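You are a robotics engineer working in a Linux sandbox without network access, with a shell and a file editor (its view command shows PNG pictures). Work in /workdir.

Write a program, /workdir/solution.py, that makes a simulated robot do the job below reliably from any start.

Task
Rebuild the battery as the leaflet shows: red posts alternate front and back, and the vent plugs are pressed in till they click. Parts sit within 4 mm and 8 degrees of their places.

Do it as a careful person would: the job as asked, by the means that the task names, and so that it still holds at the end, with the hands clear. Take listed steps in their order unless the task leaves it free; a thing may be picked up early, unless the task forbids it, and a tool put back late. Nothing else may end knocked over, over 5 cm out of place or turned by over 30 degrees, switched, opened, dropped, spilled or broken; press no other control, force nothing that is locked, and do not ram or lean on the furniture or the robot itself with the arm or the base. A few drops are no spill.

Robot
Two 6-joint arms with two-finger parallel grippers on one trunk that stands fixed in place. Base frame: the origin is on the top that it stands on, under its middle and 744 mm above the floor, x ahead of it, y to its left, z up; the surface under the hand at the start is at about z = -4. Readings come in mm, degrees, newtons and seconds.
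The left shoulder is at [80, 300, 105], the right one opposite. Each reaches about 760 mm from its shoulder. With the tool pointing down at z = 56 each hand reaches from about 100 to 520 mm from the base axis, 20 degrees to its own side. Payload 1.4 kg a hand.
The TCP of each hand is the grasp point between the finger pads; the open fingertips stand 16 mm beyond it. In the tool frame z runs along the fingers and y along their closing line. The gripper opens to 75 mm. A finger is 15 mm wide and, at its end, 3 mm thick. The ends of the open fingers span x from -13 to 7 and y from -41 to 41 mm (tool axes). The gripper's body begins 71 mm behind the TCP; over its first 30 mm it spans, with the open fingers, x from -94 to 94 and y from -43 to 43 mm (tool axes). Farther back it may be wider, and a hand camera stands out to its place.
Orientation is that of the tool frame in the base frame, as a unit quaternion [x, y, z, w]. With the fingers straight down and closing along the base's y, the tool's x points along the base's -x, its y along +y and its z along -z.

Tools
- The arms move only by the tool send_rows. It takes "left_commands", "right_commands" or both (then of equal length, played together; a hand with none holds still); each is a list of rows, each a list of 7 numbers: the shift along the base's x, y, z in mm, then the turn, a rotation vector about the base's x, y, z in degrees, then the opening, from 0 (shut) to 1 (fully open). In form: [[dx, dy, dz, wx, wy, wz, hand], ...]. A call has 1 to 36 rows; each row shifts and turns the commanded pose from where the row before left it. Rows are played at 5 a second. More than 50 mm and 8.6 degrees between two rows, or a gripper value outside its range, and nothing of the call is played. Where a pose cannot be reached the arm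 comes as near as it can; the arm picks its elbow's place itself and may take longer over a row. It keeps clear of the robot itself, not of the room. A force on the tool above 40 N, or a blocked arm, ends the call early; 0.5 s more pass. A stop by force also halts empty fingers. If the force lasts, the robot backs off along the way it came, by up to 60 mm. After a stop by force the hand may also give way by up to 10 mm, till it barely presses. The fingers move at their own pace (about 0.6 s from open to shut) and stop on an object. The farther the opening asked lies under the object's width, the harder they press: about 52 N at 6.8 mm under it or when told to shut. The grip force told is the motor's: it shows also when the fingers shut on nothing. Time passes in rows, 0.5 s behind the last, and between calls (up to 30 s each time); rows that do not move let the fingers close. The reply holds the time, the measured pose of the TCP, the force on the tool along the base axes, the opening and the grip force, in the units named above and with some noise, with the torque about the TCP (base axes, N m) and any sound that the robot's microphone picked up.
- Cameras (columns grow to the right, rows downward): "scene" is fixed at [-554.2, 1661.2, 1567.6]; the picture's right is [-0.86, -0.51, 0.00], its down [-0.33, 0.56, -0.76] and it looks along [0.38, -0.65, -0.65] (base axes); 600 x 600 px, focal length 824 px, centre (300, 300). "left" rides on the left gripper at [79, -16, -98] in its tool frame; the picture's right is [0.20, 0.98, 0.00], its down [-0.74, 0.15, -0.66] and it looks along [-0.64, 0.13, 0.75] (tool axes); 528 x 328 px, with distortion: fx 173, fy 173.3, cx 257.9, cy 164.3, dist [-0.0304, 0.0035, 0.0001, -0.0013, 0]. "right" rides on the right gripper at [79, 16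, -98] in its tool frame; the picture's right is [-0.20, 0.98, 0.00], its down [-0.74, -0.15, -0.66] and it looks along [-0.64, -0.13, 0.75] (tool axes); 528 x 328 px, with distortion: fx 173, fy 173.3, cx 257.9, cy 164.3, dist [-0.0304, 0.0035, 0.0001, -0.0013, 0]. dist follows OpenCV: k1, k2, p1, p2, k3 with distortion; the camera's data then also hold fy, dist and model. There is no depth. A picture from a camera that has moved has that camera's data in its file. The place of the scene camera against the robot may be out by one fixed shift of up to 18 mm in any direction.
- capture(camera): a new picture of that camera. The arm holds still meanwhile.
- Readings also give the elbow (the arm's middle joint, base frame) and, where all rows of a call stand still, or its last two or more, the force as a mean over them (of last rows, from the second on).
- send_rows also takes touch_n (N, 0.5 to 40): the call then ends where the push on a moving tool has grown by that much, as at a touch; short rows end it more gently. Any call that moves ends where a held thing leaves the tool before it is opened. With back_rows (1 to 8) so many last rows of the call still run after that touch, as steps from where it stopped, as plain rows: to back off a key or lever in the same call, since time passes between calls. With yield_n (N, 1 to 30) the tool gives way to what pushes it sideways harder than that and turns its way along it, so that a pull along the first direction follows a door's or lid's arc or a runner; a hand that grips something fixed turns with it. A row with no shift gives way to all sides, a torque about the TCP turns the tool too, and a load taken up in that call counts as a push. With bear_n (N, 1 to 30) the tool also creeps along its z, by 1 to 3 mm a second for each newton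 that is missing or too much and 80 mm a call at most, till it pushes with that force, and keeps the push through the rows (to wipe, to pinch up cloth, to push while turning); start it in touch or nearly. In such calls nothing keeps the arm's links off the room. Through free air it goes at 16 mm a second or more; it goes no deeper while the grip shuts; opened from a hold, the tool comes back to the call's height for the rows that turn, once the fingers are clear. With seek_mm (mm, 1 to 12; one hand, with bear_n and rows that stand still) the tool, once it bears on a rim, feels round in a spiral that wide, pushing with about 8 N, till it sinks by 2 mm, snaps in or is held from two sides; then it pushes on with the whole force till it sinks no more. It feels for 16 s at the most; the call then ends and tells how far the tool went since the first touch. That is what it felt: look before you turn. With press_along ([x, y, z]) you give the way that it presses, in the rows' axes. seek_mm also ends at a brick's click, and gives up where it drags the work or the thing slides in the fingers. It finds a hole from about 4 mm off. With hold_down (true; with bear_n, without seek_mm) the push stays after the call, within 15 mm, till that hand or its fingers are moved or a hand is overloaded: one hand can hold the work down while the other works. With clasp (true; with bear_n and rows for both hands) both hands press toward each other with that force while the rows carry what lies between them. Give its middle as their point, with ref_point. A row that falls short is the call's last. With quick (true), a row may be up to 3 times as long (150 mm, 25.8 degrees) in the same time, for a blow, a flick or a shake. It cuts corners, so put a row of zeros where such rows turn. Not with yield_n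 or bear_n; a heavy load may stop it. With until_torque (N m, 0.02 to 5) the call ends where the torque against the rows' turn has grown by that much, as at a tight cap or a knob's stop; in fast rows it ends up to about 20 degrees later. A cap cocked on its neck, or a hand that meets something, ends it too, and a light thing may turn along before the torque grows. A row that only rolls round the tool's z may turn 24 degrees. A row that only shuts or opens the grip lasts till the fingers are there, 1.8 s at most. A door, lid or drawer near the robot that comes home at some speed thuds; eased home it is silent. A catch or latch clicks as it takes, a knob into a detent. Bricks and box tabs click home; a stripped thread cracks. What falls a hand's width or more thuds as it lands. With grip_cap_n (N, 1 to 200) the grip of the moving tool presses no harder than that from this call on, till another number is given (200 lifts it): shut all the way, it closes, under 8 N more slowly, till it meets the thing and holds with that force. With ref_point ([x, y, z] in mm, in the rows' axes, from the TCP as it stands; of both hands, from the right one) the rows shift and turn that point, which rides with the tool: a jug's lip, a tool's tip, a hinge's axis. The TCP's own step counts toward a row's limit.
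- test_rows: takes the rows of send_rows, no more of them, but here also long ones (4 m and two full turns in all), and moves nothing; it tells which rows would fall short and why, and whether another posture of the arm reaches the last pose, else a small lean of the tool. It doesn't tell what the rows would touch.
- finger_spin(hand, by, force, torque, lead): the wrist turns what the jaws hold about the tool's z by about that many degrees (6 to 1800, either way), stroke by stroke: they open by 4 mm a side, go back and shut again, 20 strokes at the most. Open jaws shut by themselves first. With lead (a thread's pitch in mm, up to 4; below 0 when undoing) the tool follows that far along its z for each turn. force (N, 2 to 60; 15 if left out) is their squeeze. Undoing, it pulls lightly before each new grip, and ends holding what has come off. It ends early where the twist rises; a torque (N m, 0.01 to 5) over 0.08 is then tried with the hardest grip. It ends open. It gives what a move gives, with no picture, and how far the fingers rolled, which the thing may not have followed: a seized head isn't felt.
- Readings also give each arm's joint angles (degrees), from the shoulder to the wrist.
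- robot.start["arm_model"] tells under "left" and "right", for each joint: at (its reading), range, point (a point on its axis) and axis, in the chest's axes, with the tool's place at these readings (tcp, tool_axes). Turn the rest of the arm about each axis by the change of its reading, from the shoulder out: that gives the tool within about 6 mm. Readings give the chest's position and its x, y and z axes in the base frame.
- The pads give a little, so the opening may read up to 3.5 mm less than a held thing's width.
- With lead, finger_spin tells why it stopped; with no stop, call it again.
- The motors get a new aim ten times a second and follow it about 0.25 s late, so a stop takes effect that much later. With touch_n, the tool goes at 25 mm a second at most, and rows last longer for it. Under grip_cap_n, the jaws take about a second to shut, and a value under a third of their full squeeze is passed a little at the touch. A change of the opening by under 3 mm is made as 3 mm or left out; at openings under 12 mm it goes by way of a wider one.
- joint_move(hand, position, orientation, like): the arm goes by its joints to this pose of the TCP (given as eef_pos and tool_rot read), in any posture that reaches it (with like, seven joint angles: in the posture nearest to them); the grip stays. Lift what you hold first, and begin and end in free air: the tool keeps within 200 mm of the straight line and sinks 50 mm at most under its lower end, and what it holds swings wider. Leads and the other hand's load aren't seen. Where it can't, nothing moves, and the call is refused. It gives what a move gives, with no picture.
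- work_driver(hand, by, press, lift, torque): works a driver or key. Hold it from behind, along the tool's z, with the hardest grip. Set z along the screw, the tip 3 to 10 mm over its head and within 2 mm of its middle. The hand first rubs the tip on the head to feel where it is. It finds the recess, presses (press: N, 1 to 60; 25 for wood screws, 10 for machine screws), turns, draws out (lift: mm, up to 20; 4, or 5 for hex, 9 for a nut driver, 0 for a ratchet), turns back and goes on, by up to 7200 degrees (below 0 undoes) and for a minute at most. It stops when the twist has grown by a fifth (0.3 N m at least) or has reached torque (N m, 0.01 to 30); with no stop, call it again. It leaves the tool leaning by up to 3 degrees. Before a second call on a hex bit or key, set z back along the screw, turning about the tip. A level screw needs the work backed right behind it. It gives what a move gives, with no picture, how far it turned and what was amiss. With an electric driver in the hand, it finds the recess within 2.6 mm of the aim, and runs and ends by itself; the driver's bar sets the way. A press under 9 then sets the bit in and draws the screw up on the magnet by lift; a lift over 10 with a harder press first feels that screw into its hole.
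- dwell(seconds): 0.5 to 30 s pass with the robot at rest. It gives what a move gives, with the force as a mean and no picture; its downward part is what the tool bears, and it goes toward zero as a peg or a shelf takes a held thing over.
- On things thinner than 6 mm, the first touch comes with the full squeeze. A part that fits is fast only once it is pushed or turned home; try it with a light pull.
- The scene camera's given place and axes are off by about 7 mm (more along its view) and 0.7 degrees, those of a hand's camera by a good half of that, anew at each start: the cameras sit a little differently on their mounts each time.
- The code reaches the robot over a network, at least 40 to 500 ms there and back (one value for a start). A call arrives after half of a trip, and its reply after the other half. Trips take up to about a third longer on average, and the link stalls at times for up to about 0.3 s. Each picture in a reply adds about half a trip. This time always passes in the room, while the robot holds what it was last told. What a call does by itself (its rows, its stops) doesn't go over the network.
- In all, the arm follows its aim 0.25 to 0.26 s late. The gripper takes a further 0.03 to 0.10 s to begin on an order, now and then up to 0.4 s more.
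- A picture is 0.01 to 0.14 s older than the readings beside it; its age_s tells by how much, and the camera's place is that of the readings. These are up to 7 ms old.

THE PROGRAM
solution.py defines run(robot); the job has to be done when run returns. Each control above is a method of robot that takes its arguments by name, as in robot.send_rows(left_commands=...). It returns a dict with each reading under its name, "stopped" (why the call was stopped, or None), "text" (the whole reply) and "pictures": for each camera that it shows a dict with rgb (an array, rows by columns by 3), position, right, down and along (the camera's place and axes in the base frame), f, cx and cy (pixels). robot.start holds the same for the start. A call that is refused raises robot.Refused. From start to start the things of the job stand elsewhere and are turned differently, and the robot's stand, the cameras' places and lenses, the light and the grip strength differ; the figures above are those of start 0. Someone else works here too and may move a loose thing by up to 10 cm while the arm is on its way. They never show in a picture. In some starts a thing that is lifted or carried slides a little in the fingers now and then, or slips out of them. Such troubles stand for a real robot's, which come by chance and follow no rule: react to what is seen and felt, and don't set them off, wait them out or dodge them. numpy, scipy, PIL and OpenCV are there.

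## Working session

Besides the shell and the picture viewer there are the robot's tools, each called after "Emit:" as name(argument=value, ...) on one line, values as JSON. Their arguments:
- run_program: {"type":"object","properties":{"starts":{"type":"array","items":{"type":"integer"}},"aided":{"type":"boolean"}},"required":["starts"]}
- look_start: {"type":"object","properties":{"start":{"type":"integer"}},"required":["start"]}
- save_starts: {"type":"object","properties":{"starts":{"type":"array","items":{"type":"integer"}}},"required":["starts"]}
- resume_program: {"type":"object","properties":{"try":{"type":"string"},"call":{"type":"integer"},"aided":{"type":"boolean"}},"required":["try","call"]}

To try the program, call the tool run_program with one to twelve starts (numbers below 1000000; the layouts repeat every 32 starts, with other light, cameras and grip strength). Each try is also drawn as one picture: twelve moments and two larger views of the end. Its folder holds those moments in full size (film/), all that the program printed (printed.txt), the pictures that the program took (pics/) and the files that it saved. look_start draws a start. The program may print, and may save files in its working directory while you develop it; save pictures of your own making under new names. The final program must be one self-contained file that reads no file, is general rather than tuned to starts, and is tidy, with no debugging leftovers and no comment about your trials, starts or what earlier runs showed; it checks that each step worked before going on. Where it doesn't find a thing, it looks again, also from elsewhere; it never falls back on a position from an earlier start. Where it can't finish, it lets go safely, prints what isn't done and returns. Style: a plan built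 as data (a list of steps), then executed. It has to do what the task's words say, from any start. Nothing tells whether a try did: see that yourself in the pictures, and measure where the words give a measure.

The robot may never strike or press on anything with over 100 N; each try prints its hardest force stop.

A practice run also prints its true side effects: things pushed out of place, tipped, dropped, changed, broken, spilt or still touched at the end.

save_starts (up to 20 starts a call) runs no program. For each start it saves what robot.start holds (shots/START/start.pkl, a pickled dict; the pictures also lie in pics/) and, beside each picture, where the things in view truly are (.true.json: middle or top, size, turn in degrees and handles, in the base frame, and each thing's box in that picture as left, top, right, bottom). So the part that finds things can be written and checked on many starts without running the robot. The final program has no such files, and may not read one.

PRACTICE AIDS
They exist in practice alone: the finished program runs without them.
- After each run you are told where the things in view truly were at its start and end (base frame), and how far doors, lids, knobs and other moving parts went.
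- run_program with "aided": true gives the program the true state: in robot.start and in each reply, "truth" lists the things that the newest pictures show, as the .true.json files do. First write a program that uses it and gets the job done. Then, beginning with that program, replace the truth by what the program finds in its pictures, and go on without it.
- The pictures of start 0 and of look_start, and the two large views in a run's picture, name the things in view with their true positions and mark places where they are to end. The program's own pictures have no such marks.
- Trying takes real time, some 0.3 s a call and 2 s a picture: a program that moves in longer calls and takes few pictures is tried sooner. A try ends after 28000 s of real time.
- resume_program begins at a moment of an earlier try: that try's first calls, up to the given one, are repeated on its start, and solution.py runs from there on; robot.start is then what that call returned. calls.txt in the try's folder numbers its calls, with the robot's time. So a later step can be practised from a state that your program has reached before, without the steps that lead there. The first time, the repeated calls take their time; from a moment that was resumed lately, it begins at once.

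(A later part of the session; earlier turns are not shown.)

View /workdir/view/a.png

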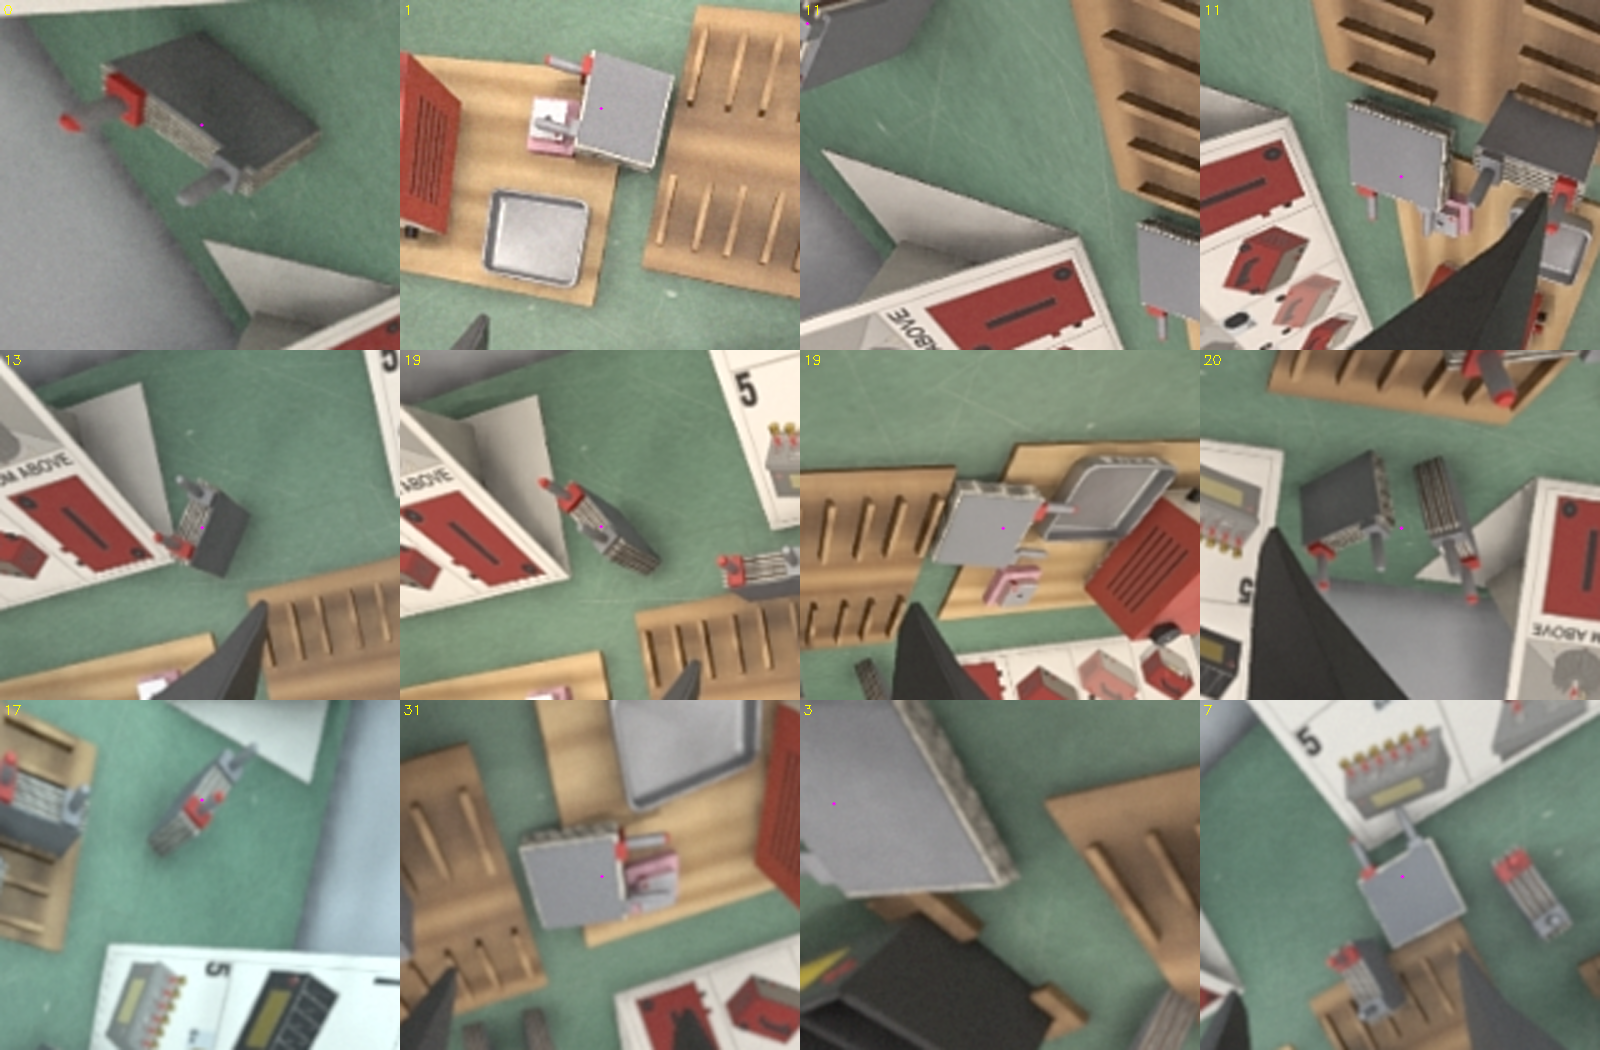

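```bash
cd /workdir/dev; ls -la . src; wc -l src/*.py; cat src/a_geometry.py
```

```text
.:
total 176
drwxr-xr-x 3 agent agent 4096 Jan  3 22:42 .
drwxr-xr-x 8 agent agent 4096 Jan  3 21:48 ..
-rw-r--r-- 1 agent agent 4562 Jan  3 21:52 ba0.py
-rw-r--r-- 1 agent agent 1471 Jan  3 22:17 cov.py
-rw-r--r-- 1 agent agent 3701 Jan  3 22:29 dims.py
-rw-r--r-- 1 agent agent  916 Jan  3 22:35 dims2.py
-rw-r--r-- 1 agent agent 6009 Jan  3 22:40 dl.py
-rw-r--r-- 1 agent agent  398 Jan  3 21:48 e1.py
-rw-r--r-- 1 agent agent  704 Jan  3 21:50 e2.py
-rw-r--r-- 1 agent agent 2131 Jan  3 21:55 e3.py
-rw-r--r-- 1 agent agent 1568 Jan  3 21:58 e4.py
-rw-r--r-- 1 agent agent 3927 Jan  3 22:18 e5.py
-rw-r--r-- 1 agent agent 1302 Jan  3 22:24 e6.py
-rw-r--r-- 1 agent agent   84 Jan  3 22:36 e7.py
-rw-r--r-- 1 agent agent 2947 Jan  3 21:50 exlib.py
-rw-r--r-- 1 agent agent 1909 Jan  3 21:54 fit0.py
-rw-r--r-- 1 agent agent  637 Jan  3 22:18 harness.py
-rw-r--r-- 1 agent agent  880 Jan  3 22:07 k1.py
-rw-r--r-- 1 agent agent  319 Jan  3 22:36 k10.py
-rw-r--r-- 1 agent agent  527 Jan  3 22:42 k11.py
-rw-r--r-- 1 agent agent  635 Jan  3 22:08 k2.py
-rw-r--r-- 1 agent agent 1561 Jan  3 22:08 k3.py
-rw-r--r-- 1 agent agent  699 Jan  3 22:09 k4.py
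-rw-r--r-- 1 agent agent 1568 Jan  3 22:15 k5.py
-rw-r--r-- 1 agent agent  586 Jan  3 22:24 k6.py
-rw-r--r-- 1 agent agent  440 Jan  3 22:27 k7.py
-rw-r--r-- 1 agent agent  751 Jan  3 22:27 k8.py
-rw-r--r-- 1 agent agent 1291 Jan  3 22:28 k9.py
-rw-r--r-- 1 agent agent 2525 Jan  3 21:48 kin.py
-rw-r--r-- 1 agent agent  815 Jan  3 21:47 kin0.py
-rw-r--r-- 1 agent agent  470 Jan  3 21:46 listall.py
-rw-r--r-- 1 agent agent  784 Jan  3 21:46 mont.py
-rw-r--r-- 1 agent agent 2433 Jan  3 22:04 par.py
drwxr-xr-x 2 agent agent 4096 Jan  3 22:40 src
-rw-r--r-- 1 agent agent 1027 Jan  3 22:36 surv.py
-rw-r--r-- 1 agent agent  559 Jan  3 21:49 surv0.py
-rw-r--r-- 1 agent agent  344 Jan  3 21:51 t1.py
-rw-r--r-- 1 agent agent 1328 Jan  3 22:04 t2.py
-rw-r--r-- 1 agent agent 1812 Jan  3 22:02 t3.py
-rw-r--r-- 1 agent agent 1747 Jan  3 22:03 t4.py
-rw-r--r-- 1 agent agent  856 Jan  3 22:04 t5.py
-rw-r--r-- 1 agent agent 1879 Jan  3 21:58 vis0.py

src:
total 60
drwxr-xr-x 2 agent agent  4096 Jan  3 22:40 .
drwxr-xr-x 3 agent agent  4096 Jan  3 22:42 ..
-rw-r--r-- 1 agent agent  6586 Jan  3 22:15 a_geometry.py
-rw-r--r-- 1 agent agent 14903 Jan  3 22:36 b_camera.py
-rw-r--r-- 1 agent agent 11509 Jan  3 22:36 c_shapes.py
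-rw-r--r-- 1 agent agent  4765 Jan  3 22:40 d_arm.py
-rw-r--r-- 1 agent agent  7093 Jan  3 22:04 e_fit.py
  165 src/a_geometry.py
  256 src/b_camera.py
  218 src/c_shapes.py
  102 src/d_arm.py
  127 src/e_fit.py
  868 total
"""Rebuilds the battery: six plate packs, the lid, five links, six vent plugs and the plus cover.

Both hand cameras first survey the bench. The survey calibrates the arms and yields a model of the
bench and its parts. The plan, a list of steps, is then carried out: each part is looked at, taken,
measured in the fingers, set in its place and checked there.
"""
from dataclasses import dataclass, field

import cv2
import numpy as np
from scipy import ndimage, sparse
from scipy.sparse.csgraph import connected_components
from scipy.spatial.transform import Rotation

cv2.setNumThreads(1)

# --------------------------------------------------------------------------------------------------
# Geometry and the arms' kinematics (mm and degrees; poses are 4 x 4 matrices in the base frame)
# --------------------------------------------------------------------------------------------------

SIDE = {"left": 1.0, "right": -1.0}
UP = np.array([0.0, 0.0, 1.0])
TOOL_DOWN = np.diag([-1.0, 1.0, -1.0])
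UPPER_ARM, FOREARM, WRIST_DROP = 264.0, np.array([245.0, 0.0, 60.0]), 74.0
WRIST_TO_TCP = np.array([44.0, 0.0, 166.3])
JOINT_LOW = np.array([-140.0, -86.0, 4.0, -86.0, -86.0, -116.5])
JOINT_HIGH = np.array([140.0, 116.0, 173.0, 87.0, 86.0, 116.5])
FULL_OPENING = 75.0
AREA = np.array([[-180.0, -900.0], [810.0, 990.0]])


def turn(axis, degrees):
    """Rotation matrices about a coordinate axis (0, 1 or 2), for one angle or an array of them."""
    angle = np.radians(degrees)
    i, j = (axis + 1) % 3, (axis + 2) % 3
    rot = np.zeros(np.shape(angle) + (3, 3))
    rot[..., axis, axis] = 1.0
    rot[..., i, i] = rot[..., j, j] = np.cos(angle)
    rot[..., j, i] = np.sin(angle)
    rot[..., i, j] = -rot[..., j, i]
    return rot


def pose(rot=np.eye(3), place=(0.0, 0.0, 0.0)):
    out = np.zeros(np.broadcast_shapes(np.shape(rot)[:-2], np.shape(place)[:-1]) + (4, 4))
    out[..., :3, :3], out[..., :3, 3], out[..., 3, 3] = rot, place, 1.0
    return out


def shift(x=0.0, y=0.0, z=0.0):
    return pose(place=(x, y, z))


def inv(frame):
    return np.linalg.inv(frame)


def apply(frame, points):
    """Points (n x 3) given in a frame, or in each of several frames, in the outer axes."""
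    return np.asarray(points) @ np.swapaxes(frame[..., :3, :3], -1, -2) + frame[..., None, :3, 3]


def norm(vectors):
    return np.sqrt(np.sum(np.square(vectors), axis=-1))


def unit(vectors):
    return vectors / np.maximum(norm(vectors), 1e-9)[..., None]


def wrap(degrees):
    return (degrees + 180.0) % 360.0 - 180.0


def heading(vector):
    return np.degrees(np.arctan2(vector[..., 1], vector[..., 0]))


def angle_between(a, b):
    return np.degrees(np.arccos(np.clip(np.sum(a * b, axis=-1), -1.0, 1.0)))


def to_rotvec(rot):
    return np.degrees(Rotation.from_matrix(rot).as_rotvec())


def from_rotvec(vector):
    return Rotation.from_rotvec(np.radians(vector)).as_matrix()


def nudged(frame, step):
    """The frame shifted and turned about its own origin by a 6-vector in base axes."""
    step = np.asarray(step, float)
    return pose(from_rotvec(step[..., 3:]) @ frame[..., :3, :3], frame[..., :3, 3] + step[..., :3])


def difference(a, b):
    """The 6-vector that nudges frame b onto frame a."""
    turned = to_rotvec(a[..., :3, :3] @ np.swapaxes(b[..., :3, :3], -1, -2))
    return np.concatenate([a[..., :3, 3] - b[..., :3, 3], turned], axis=-1)


def cross_matrices(vectors):
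    return np.cross(np.eye(3), vectors[..., None, :])


def arm_base(hand):
    return np.array([60.0, 300.0 * SIDE[hand], 105.0])


def arm_chain(hand, joints):
    """For joint angles (... x 6): a point on each joint's axis, the axes, and the tool's pose."""
    q = np.moveaxis(np.asarray(joints, float), -1, 0)
    swing = turn(2, q[0])
    shoulder = arm_base(hand) + 20.0 * swing[..., 0]
    elbow = shoulder + UPPER_ARM * (swing @ turn(1, q[1]))[..., 2]
    knuckle = elbow + swing @ turn(1, q[1] + q[2] - 90.0) @ FOREARM
    pitched = swing @ turn(1, q[1] + q[2] + q[3] - 180.0)
    wrist = knuckle - WRIST_DROP * pitched[..., 2]
    leaned = pitched @ turn(0, q[4])
    tool = leaned @ turn(2, q[5]) @ TOOL_DOWN
    points = [shoulder - 20.0 * swing[..., 0], shoulder, elbow, knuckle, wrist, wrist]
    axes = [swing[..., 2], swing[..., 1], swing[..., 1], swing[..., 1], pitched[..., 0], leaned[..., 2]]
    return np.stack(points, -2), np.stack(axes, -2), pose(tool, wrist + tool @ WRIST_TO_TCP)


def forward(hand, joints):
    return arm_chain(hand, joints)[2]


def inverse(hand, tool):
    """Joint angles for one tool pose or an array of them; NaN beyond the arm's length."""
    rot = tool[..., :3, :3]
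    wrist = tool[..., :3, 3] - rot @ WRIST_TO_TCP - arm_base(hand)
    swing = heading(wrist)
    rest = turn(2, -swing) @ rot @ TOOL_DOWN
    pitch = np.arctan2(rest[..., 0, 2], rest[..., 2, 2])
    lean = np.degrees(np.arcsin(np.clip(-rest[..., 1, 2], -1.0, 1.0)))
    roll = np.degrees(np.arctan2(rest[..., 1, 0], rest[..., 1, 1]))
    out = norm(wrist[..., :2]) - 20.0 + WRIST_DROP * np.sin(pitch)
    rise = wrist[..., 2] + WRIST_DROP * np.cos(pitch)
    fore, span = norm(FOREARM), np.hypot(out, rise)
    span = np.where((span > 40.0) & (span < UPPER_ARM + fore - 1.0), span, np.nan)
    shoulder = np.degrees(np.arctan2(out, rise)
                          - np.arccos((UPPER_ARM ** 2 + span ** 2 - fore ** 2) / (2 * UPPER_ARM * span)))
    elbow = 180.0 + np.degrees(np.arctan2(FOREARM[2], FOREARM[0])
                               - np.arccos((UPPER_ARM ** 2 + fore ** 2 - span ** 2) / (2 * UPPER_ARM * fore)))
    return np.stack([swing, shoulder, elbow, np.degrees(pitch) + 180.0 - shoulder - elbow, lean, roll], -1)


def joint_margin(joints):
    """Degrees left to the nearest joint limit; far below zero where there is no solution."""
    return np.nan_to_num(np.minimum(joints - JOINT_LOW, JOINT_HIGH - joints), nan=-999.0).min(axis=-1)


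def gravity_torques(points, axes, tool, load):
    """Torques (N m) of the links' weight, and of a load (kg) at the TCP, about the joints."""
    masses = np.array([1.24, 0.85, 0.46, 0.35, 0.7, load])
    shoulder, elbow, knuckle, wrist = (points[..., k, :] for k in (1, 2, 3, 4))
    centres = np.stack([(shoulder + elbow) / 2, (elbow + knuckle) / 2, (knuckle + 3 * wrist) / 4, wrist,
                        wrist + tool[..., :3, :3] @ [8.0, 0.0, 70.0], tool[..., :3, 3]], -2)
    carried = masses * (np.arange(6)[None, :] + 1 >= np.arange(6)[:, None])
    lever = carried @ centres - carried.sum(1)[:, None] * points
    return 0.00981 * (lever[..., 0] * axes[..., 1] - lever[..., 1] * axes[..., 0])
```

```bash
cd /workdir/dev; cat src/b_camera.py
```

```text
# --------------------------------------------------------------------------------------------------
# Pictures and the calibration of the arms
# --------------------------------------------------------------------------------------------------


class View:
    """A picture of a hand camera, with the joint readings it was taken at and its true pose."""

    def __init__(self, hand, picture, calibration, load):
        self.hand, self.rgb, self.load = hand, np.asarray(picture["rgb"], np.uint8), load
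        self.focal = np.array([picture["f"], picture.get("fy", picture["f"])])
        self.centre = np.array([picture["cx"], picture["cy"]])
        self.distortion = np.array(picture.get("dist", np.zeros(5)), float)
        self.joints = inverse(hand, told_camera_pose(picture) @ inv(calibration.told_mount))
        self.pose = calibration.true_tool(self.joints, load) @ calibration.mount
        self.clear = np.ones(self.rgb.shape[:2], np.uint8)
        self.light = bench_light(self.rgb)

    def project(self, points):
        """Pixel coordinates of points in the base frame."""
        local = (points - self.pose[:3, 3]) @ self.pose[:3, :3]
        depth = np.maximum(local[..., 2], 1e-3)
        x, y = local[..., 0] / depth, local[..., 1] / depth
        k1, k2, p1, p2, _ = self.distortion
        r2 = np.minimum(x * x + y * y, 6.0)
        gain = 1.0 + r2 * (k1 + k2 * r2) + 2 * (p1 * np.clip(y, -3, 3) + p2 * np.clip(x, -3, 3))
        return np.stack([x * gain + p2 * r2, y * gain + p1 * r2], -1) * self.focal + self.centre

    def rays(self, pixels):
        """Unit directions, in the base frame, of the rays through pixels (n x 2)."""
        matrix = np.array([[self.focal[0], 0, self.centre[0]], [0, self.focal[1], self.centre[1]], [0, 0, 1]])
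        flat = cv2.undistortPoints(np.asarray(pixels, float).reshape(-1, 1, 2), matrix, self.distortion)[:, 0]
        return unit(np.column_stack([flat, np.ones(len(flat))]) @ self.pose[:3, :3].T)


def told_camera_pose(picture):
    axes = np.column_stack([picture["right"], picture["down"], picture["along"]])
    return pose(Rotation.from_matrix(axes).as_matrix(), picture["position"])


def sample(image, pixels, how=cv2.INTER_LINEAR):
    """The image's values at pixel coordinates (... x 2); zero outside it."""
    flat = np.clip(pixels, -9, 9999).astype(np.float32).reshape(-1, 2)
    count = len(flat)
    padded = np.zeros(((count // 256 + 1) * 256, 2), np.float32)
    padded[:count] = flat
    values = cv2.remap(image, padded.reshape(-1, 256, 2), None, how)
    return values.reshape((-1,) + image.shape[2:])[:count].reshape(pixels.shape[:-1] + image.shape[2:])


class Calibration:
    """How one arm's true joint angles and its camera's mount differ from what the robot tells."""

    SAG = np.array([0.0, 0.045, 0.08, 0.4, 0.9, 0.8])
    SPREAD = np.ravel([[3.0, 3.0, 3.0, 0.3, 0.3, 0.3],          # the camera's mount
                       [1.5, 1.5, 1.5, 3.0, 3.0, 3.0],          # the joints' zeros
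                       [0.01, 0.05, 0.05, 0.4, 0.4, 0.4],       # their sag, in degrees for each N m
                       [15.0, 6.0, 6.0, 1.2, 1.2, 0.01]])       # the arm's foot

    def __init__(self, hand, start):
        model = start["arm_model"][hand]
        tool = pose(Rotation.from_matrix(np.transpose(model["tool_axes"])).as_matrix(), start[hand + "_eef_pos"])
        self.hand = hand
        self.told_mount = inv(tool) @ told_camera_pose(start["pictures"][hand])
        self.errors = np.zeros(len(self.SPREAD))

    @property
    def mount(self):
        return nudged(self.told_mount, self.errors[:6])

    @property
    def foot(self):
        base = pose(place=arm_base(self.hand))
        return nudged(base, self.errors[18:]) @ inv(base)

    def joint_errors(self, joints, load):
        torques = gravity_torques(*arm_chain(self.hand, joints), load)
        return self.errors[6:12] + (self.SAG + self.errors[12:18]) * torques

    def true_tool(self, joints, load=0.0):
        return self.foot @ forward(self.hand, joints + self.joint_errors(joints, load))

    def links(self, joints):
        return apply(self.foot, link_balls(self.hand, joints + self.errors[6:12]))

    def reading_for(self, tool, load=0.0):
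        """The joint readings at which the tool truly has this pose (or these); NaN beyond reach."""
        joints = inverse(self.hand, inv(self.foot) @ tool)
        return joints - self.joint_errors(joints - self.errors[6:12], load)

    def camera_and_slopes(self, view, slack):
        """The camera's pose, and how it moves with the errors and with the joints' slack in this view."""
        points, axes, tool = arm_chain(self.hand, view.joints + self.joint_errors(view.joints, view.load) + slack)
        torques = gravity_torques(points, axes, tool, view.load)
        points, axes, tool = apply(self.foot, points), axes @ self.foot[:3, :3].T, self.foot @ tool
        camera = tool @ self.mount
        by_foot = np.eye(6)
        by_foot[:3, 3:] = np.radians(cross_matrices(points[0] - camera[:3, 3]))
        by_joint = np.vstack([np.radians(np.cross(axes, camera[:3, 3] - points)).T, axes.T])
        by_mount = np.kron(np.eye(2), tool[:3, :3])
        return camera, np.hstack([by_mount, by_joint, by_joint * torques, by_foot]), by_joint


def laid_flat(view, corner, size, cell, colours):
    """The picture's brightness on a grid on the bench (rows along y), and where it has these colours."""
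    x, y = np.meshgrid(*(corner[k] + np.arange(size[k], dtype=np.float32) * cell for k in (0, 1)))
    pixels = view.project(np.stack([x, y, 0 * x], -1)).astype(np.float32)
    flat = cv2.remap(cv2.cvtColor(view.rgb, cv2.COLOR_RGB2GRAY), pixels, None, cv2.INTER_CUBIC,
                     borderMode=cv2.BORDER_REPLICATE)
    plain = colour_classes(cv2.blur(view.rgb, (3, 3)), view.light)[..., colours].sum(2) > 0.4
    plain = cv2.morphologyEx(view.clear * plain, cv2.MORPH_CLOSE, np.ones((4, 4)))
    return flat, cv2.remap(plain, pixels, None, cv2.INTER_NEAREST)


def bench_features(view, cell=1.8, half=210):
    """SIFT features of the bench and its boards: their places and descriptors."""
    corner = view.pose[:2, 3] - half * cell
    flat, usable = laid_flat(view, corner, (2 * half, 2 * half), cell, [GREEN, WOOD])
    sift = cv2.SIFT_create(0, contrastThreshold=0.004, enable_precise_upscale=True)
    keys = {key.pt: key for key in sift.detect(flat, cv2.erode(usable, np.ones((3, 3)))) if key.size < 14}
    keys = sorted(keys.values(), key=lambda key: -key.response)[:1000]
    if len(keys) < 10:
        return np.zeros((0, 3)), np.zeros((0, 128), np.float32)
    for key in keys:
        key.angle = 0.0
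    keys, descriptors = sift.compute(flat, keys)
    places = np.array([key.pt for key in keys]) * cell + corner
    return np.column_stack([places, np.zeros(len(places))]), np.sqrt(descriptors / descriptors.sum(1, keepdims=True))


def match_features(a, b, rays_a, rays_b, reach):
    """Index pairs of features that look alike and agree with one relative pose of the two cameras."""
    none = np.zeros((0, 2), int)
    if min(len(rays_a), len(rays_b)) < 10:
        return none
    likeness = a[1] @ b[1].T
    first, second = np.arange(len(likeness)), likeness.argmax(1)
    best = likeness[first, second]
    mutual = likeness.max(0)[second] <= best
    likeness[first, second] = 0.0
    good = mutual & (best > 0.88) & (1 - best < 0.6 * (1 - likeness.max(1))) & (norm(a[0] - b[0][second]) < reach)
    first, second = first[good], second[good]
    if len(first) < 12:
        return none
    _, agree = cv2.findEssentialMat(rays_a[first, :2] / rays_a[first, 2:], rays_b[second, :2] / rays_b[second, 2:],
                                    np.eye(3), cv2.USAC_FAST, 0.99, 0.006, 300)
    return none if agree is None or agree.sum() < 12 else np.column_stack([first, second])[agree.ravel() > 0]


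def feature_tracks(views):
    """Sightings of points seen in several views: the view, the point and the ray in camera axes."""
    features = [bench_features(view) for view in views]
    rays = [unit(apply(inv(view.pose), found[0])) for view, found in zip(views, features)]
    starts = np.cumsum([0] + [len(r) for r in rays])
    pairs = []
    for a in range(len(views)):
        for b in range(a):
            apart = norm(views[a].pose[:3, 3] - views[b].pose[:3, 3])
            if apart < 450.0:
                matches = match_features(features[a], features[b], rays[a], rays[b], 80.0 + 0.6 * apart)
                pairs.append(matches + [starts[a], starts[b]])
    pairs = np.vstack(pairs)
    graph = sparse.coo_matrix((np.ones(len(pairs)), pairs.T), (starts[-1], starts[-1]))
    track = connected_components(graph, directed=False)[1]
    view = np.repeat(np.arange(len(views)), np.diff(starts))
    sightings = np.bincount(track)
    distinct = np.bincount(np.unique(track * len(views) + view) // len(views))
    keep = ((sightings >= 3) & (sightings == distinct))[track]
    return view[keep], np.unique(track[keep], return_inverse=True)[1], np.vstack(rays)[keep]


def patch_tracks(views, cell=1.5, window=25):
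    """Sightings of patches of the bare bench, found by matching each view with the mean of all."""
    size, reach = np.ceil((AREA[1] - AREA[0]) / cell).astype(int), 380.0
    total, weights, pieces = np.zeros(size[::-1], np.float32), np.zeros(size[::-1], np.float32), []
    for view in views:
        low, high = (np.clip((view.pose[:2, 3] + way - AREA[0]) // cell, 0, size).astype(int) for way in (-reach, reach))
        flat, bare = laid_flat(view, AREA[0] + low * cell, high - low, cell, [GREEN])
        bare = cv2.erode(bare, np.ones((5, 5))).astype(np.float32)
        logs = np.log(flat.astype(np.float32) + 6.0)
        smooth = cv2.GaussianBlur(logs * bare, (0, 0), 4.0) / (cv2.GaussianBlur(bare, (0, 0), 4.0) + 1e-6)
        grain = cv2.GaussianBlur(np.clip(1500.0 * (logs - smooth), -120, 120) * bare, (0, 0), 0.8)
        region = np.s_[low[1]:high[1], low[0]:high[0]]
        total[region] += grain
        weights[region] += bare
        pieces.append((low, region, (grain + 128.5).astype(np.uint8), cv2.blur(bare, (window, window)) > 0.9))
    mean = (total / np.maximum(weights, 1.0) + 128.5).astype(np.uint8)
    patches = cv2.goodFeaturesToTrack(mean, 1200, 1e-4, 14, mask=(weights > 3.5).astype(np.uint8), blockSize=15)[:, 0]
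    sightings = []
    for k, (view, (low, region, grain, bare)) in enumerate(zip(views, pieces)):
        which = np.flatnonzero(sample(bare.astype(np.uint8), patches - low, cv2.INTER_NEAREST))
        if len(which):
            before = (patches[which] - low).astype(np.float32)
            after = cv2.calcOpticalFlowPyrLK(mean[region].copy(), grain, before, None, winSize=(window, window),
                                             maxLevel=1)[0]
            around = np.mgrid[-10:11:2, -10:11:2].reshape(2, -1).T
            a, b = (sample(image, at[:, None] + around) - 128.0 for image, at in ((mean[region], before), (grain, after)))
            good = (np.sum(unit(a) * unit(b), 1) > 0.55) & (norm(after - before) < 5.0)
            places = np.column_stack([(after[good] + low) * cell + AREA[0], np.zeros(good.sum())])
            sightings.append((np.full(good.sum(), k), which[good], unit(apply(inv(view.pose), places))))
    view, patch, ray = map(np.concatenate, zip(*sightings))
    return view, np.unique(patch, return_inverse=True)[1], ray


def adjust(views, calibrations, tracks, scales, flatness, slack_spread=0.12):
    """Bundle adjustment of the arms' errors on points within flatness of the bench, which becomes z = 0."""
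    view, point, ray = tracks
    count, size = point.max() + 1, len(Calibration.SPREAD)
    block = {hand: slice(k * size, (k + 1) * size) for k, hand in enumerate(SIDE)}
    stiffness = np.concatenate([Calibration.SPREAD, Calibration.SPREAD, np.full(6 * len(views), slack_spread)]) ** -2.0
    state = np.concatenate([*(calibrations[hand].errors for hand in SIDE), np.zeros(6 * len(views))])
    rows = np.arange(len(view) + 1)
    places = None
    for scale in scales:
        slopes = np.zeros((len(views), 6, len(state)))
        for k, each in enumerate(views):
            own = slice(2 * size + 6 * k, 2 * size + 6 * k + 6)
            calibrations[each.hand].errors = state[block[each.hand]].copy()
            each.pose, slopes[k, :, block[each.hand]], slopes[k, :, own] = \
                calibrations[each.hand].camera_and_slopes(each, state[own])
        slopes = slopes.reshape(-1, len(state))
        cameras = np.array([each.pose for each in views])[view]
        seen = np.einsum("nij,nj->ni", cameras[:, :3, :3], ray)
        if scale > 4.0 or places is None:
            across = np.eye(3) - seen[:, :, None] * seen[:, None, :]
            left, right = np.tile(np.diag([1e-6, 1e-6, flatness ** -2]), (count, 1, 1)), np.zeros((count, 3, 1))
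            np.add.at(left, point, across)
            np.add.at(right, point, across @ cameras[:, :3, 3:])
            places = np.linalg.solve(left, right)[..., 0]
        offset = places[point] - cameras[:, :3, 3]
        toward = unit(offset)
        miss = 200.0 * norm(toward - seen)
        weight = (500.0 / np.sqrt(1.0 + (miss / scale) ** 2) / max(1.0, scale))[:, None, None]
        by_place = weight * (np.eye(3) - toward[:, :, None] * toward[:, None, :]) / norm(offset)[:, None, None]
        by_camera = np.concatenate([-by_place, weight * np.radians(cross_matrices(seen))], 2)
        residual = ((toward - seen) * weight[:, 0]).ravel()
        curvature = np.tile(np.diag([1e-3, 1e-3, flatness ** -2]), (count, 1, 1))
        np.add.at(curvature, point, by_place.transpose(0, 2, 1) @ by_place)
        softness = sparse.bsr_matrix((np.linalg.inv(curvature), np.arange(count), np.arange(count + 1))).tocsr()
        by_place = sparse.bsr_matrix((by_place, point, rows), (3 * len(view), 3 * count)).tocsr()
        by_camera = sparse.bsr_matrix((by_camera, view, rows), (3 * len(view), 6 * len(views))).tocsr()
        coupling, pull = by_camera.T @ by_place, by_place.T @ residual + (places * UP).ravel() / flatness ** 2
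        normal = slopes.T @ (by_camera.T @ by_camera - coupling @ softness @ coupling.T).toarray() @ slopes
        gradient = slopes.T @ (by_camera.T @ residual - coupling @ (softness @ pull))
        step = -np.linalg.solve(normal + np.diag(stiffness), gradient + stiffness * state)
        state += step
        places -= (softness @ (pull + coupling.T @ (slopes @ step))).reshape(-1, 3)
    adjust.debug = (state, miss, view, normal + np.diag(stiffness), places)


def calibrate(views, calibrations):
    """Finds the arms' errors from views of the bench, and sets the views' poses."""
    adjust(views, calibrations, feature_tracks(views), (20.0, 10.0, 5.0, 3.0, 2.0, 1.0, 1.0, 0.6, 0.6, 0.6), 8.0)
    for _ in range(2):
        adjust(views, calibrations, patch_tracks(views), (2.0, 1.0, 0.5, 0.4, 0.4), 0.5)
```

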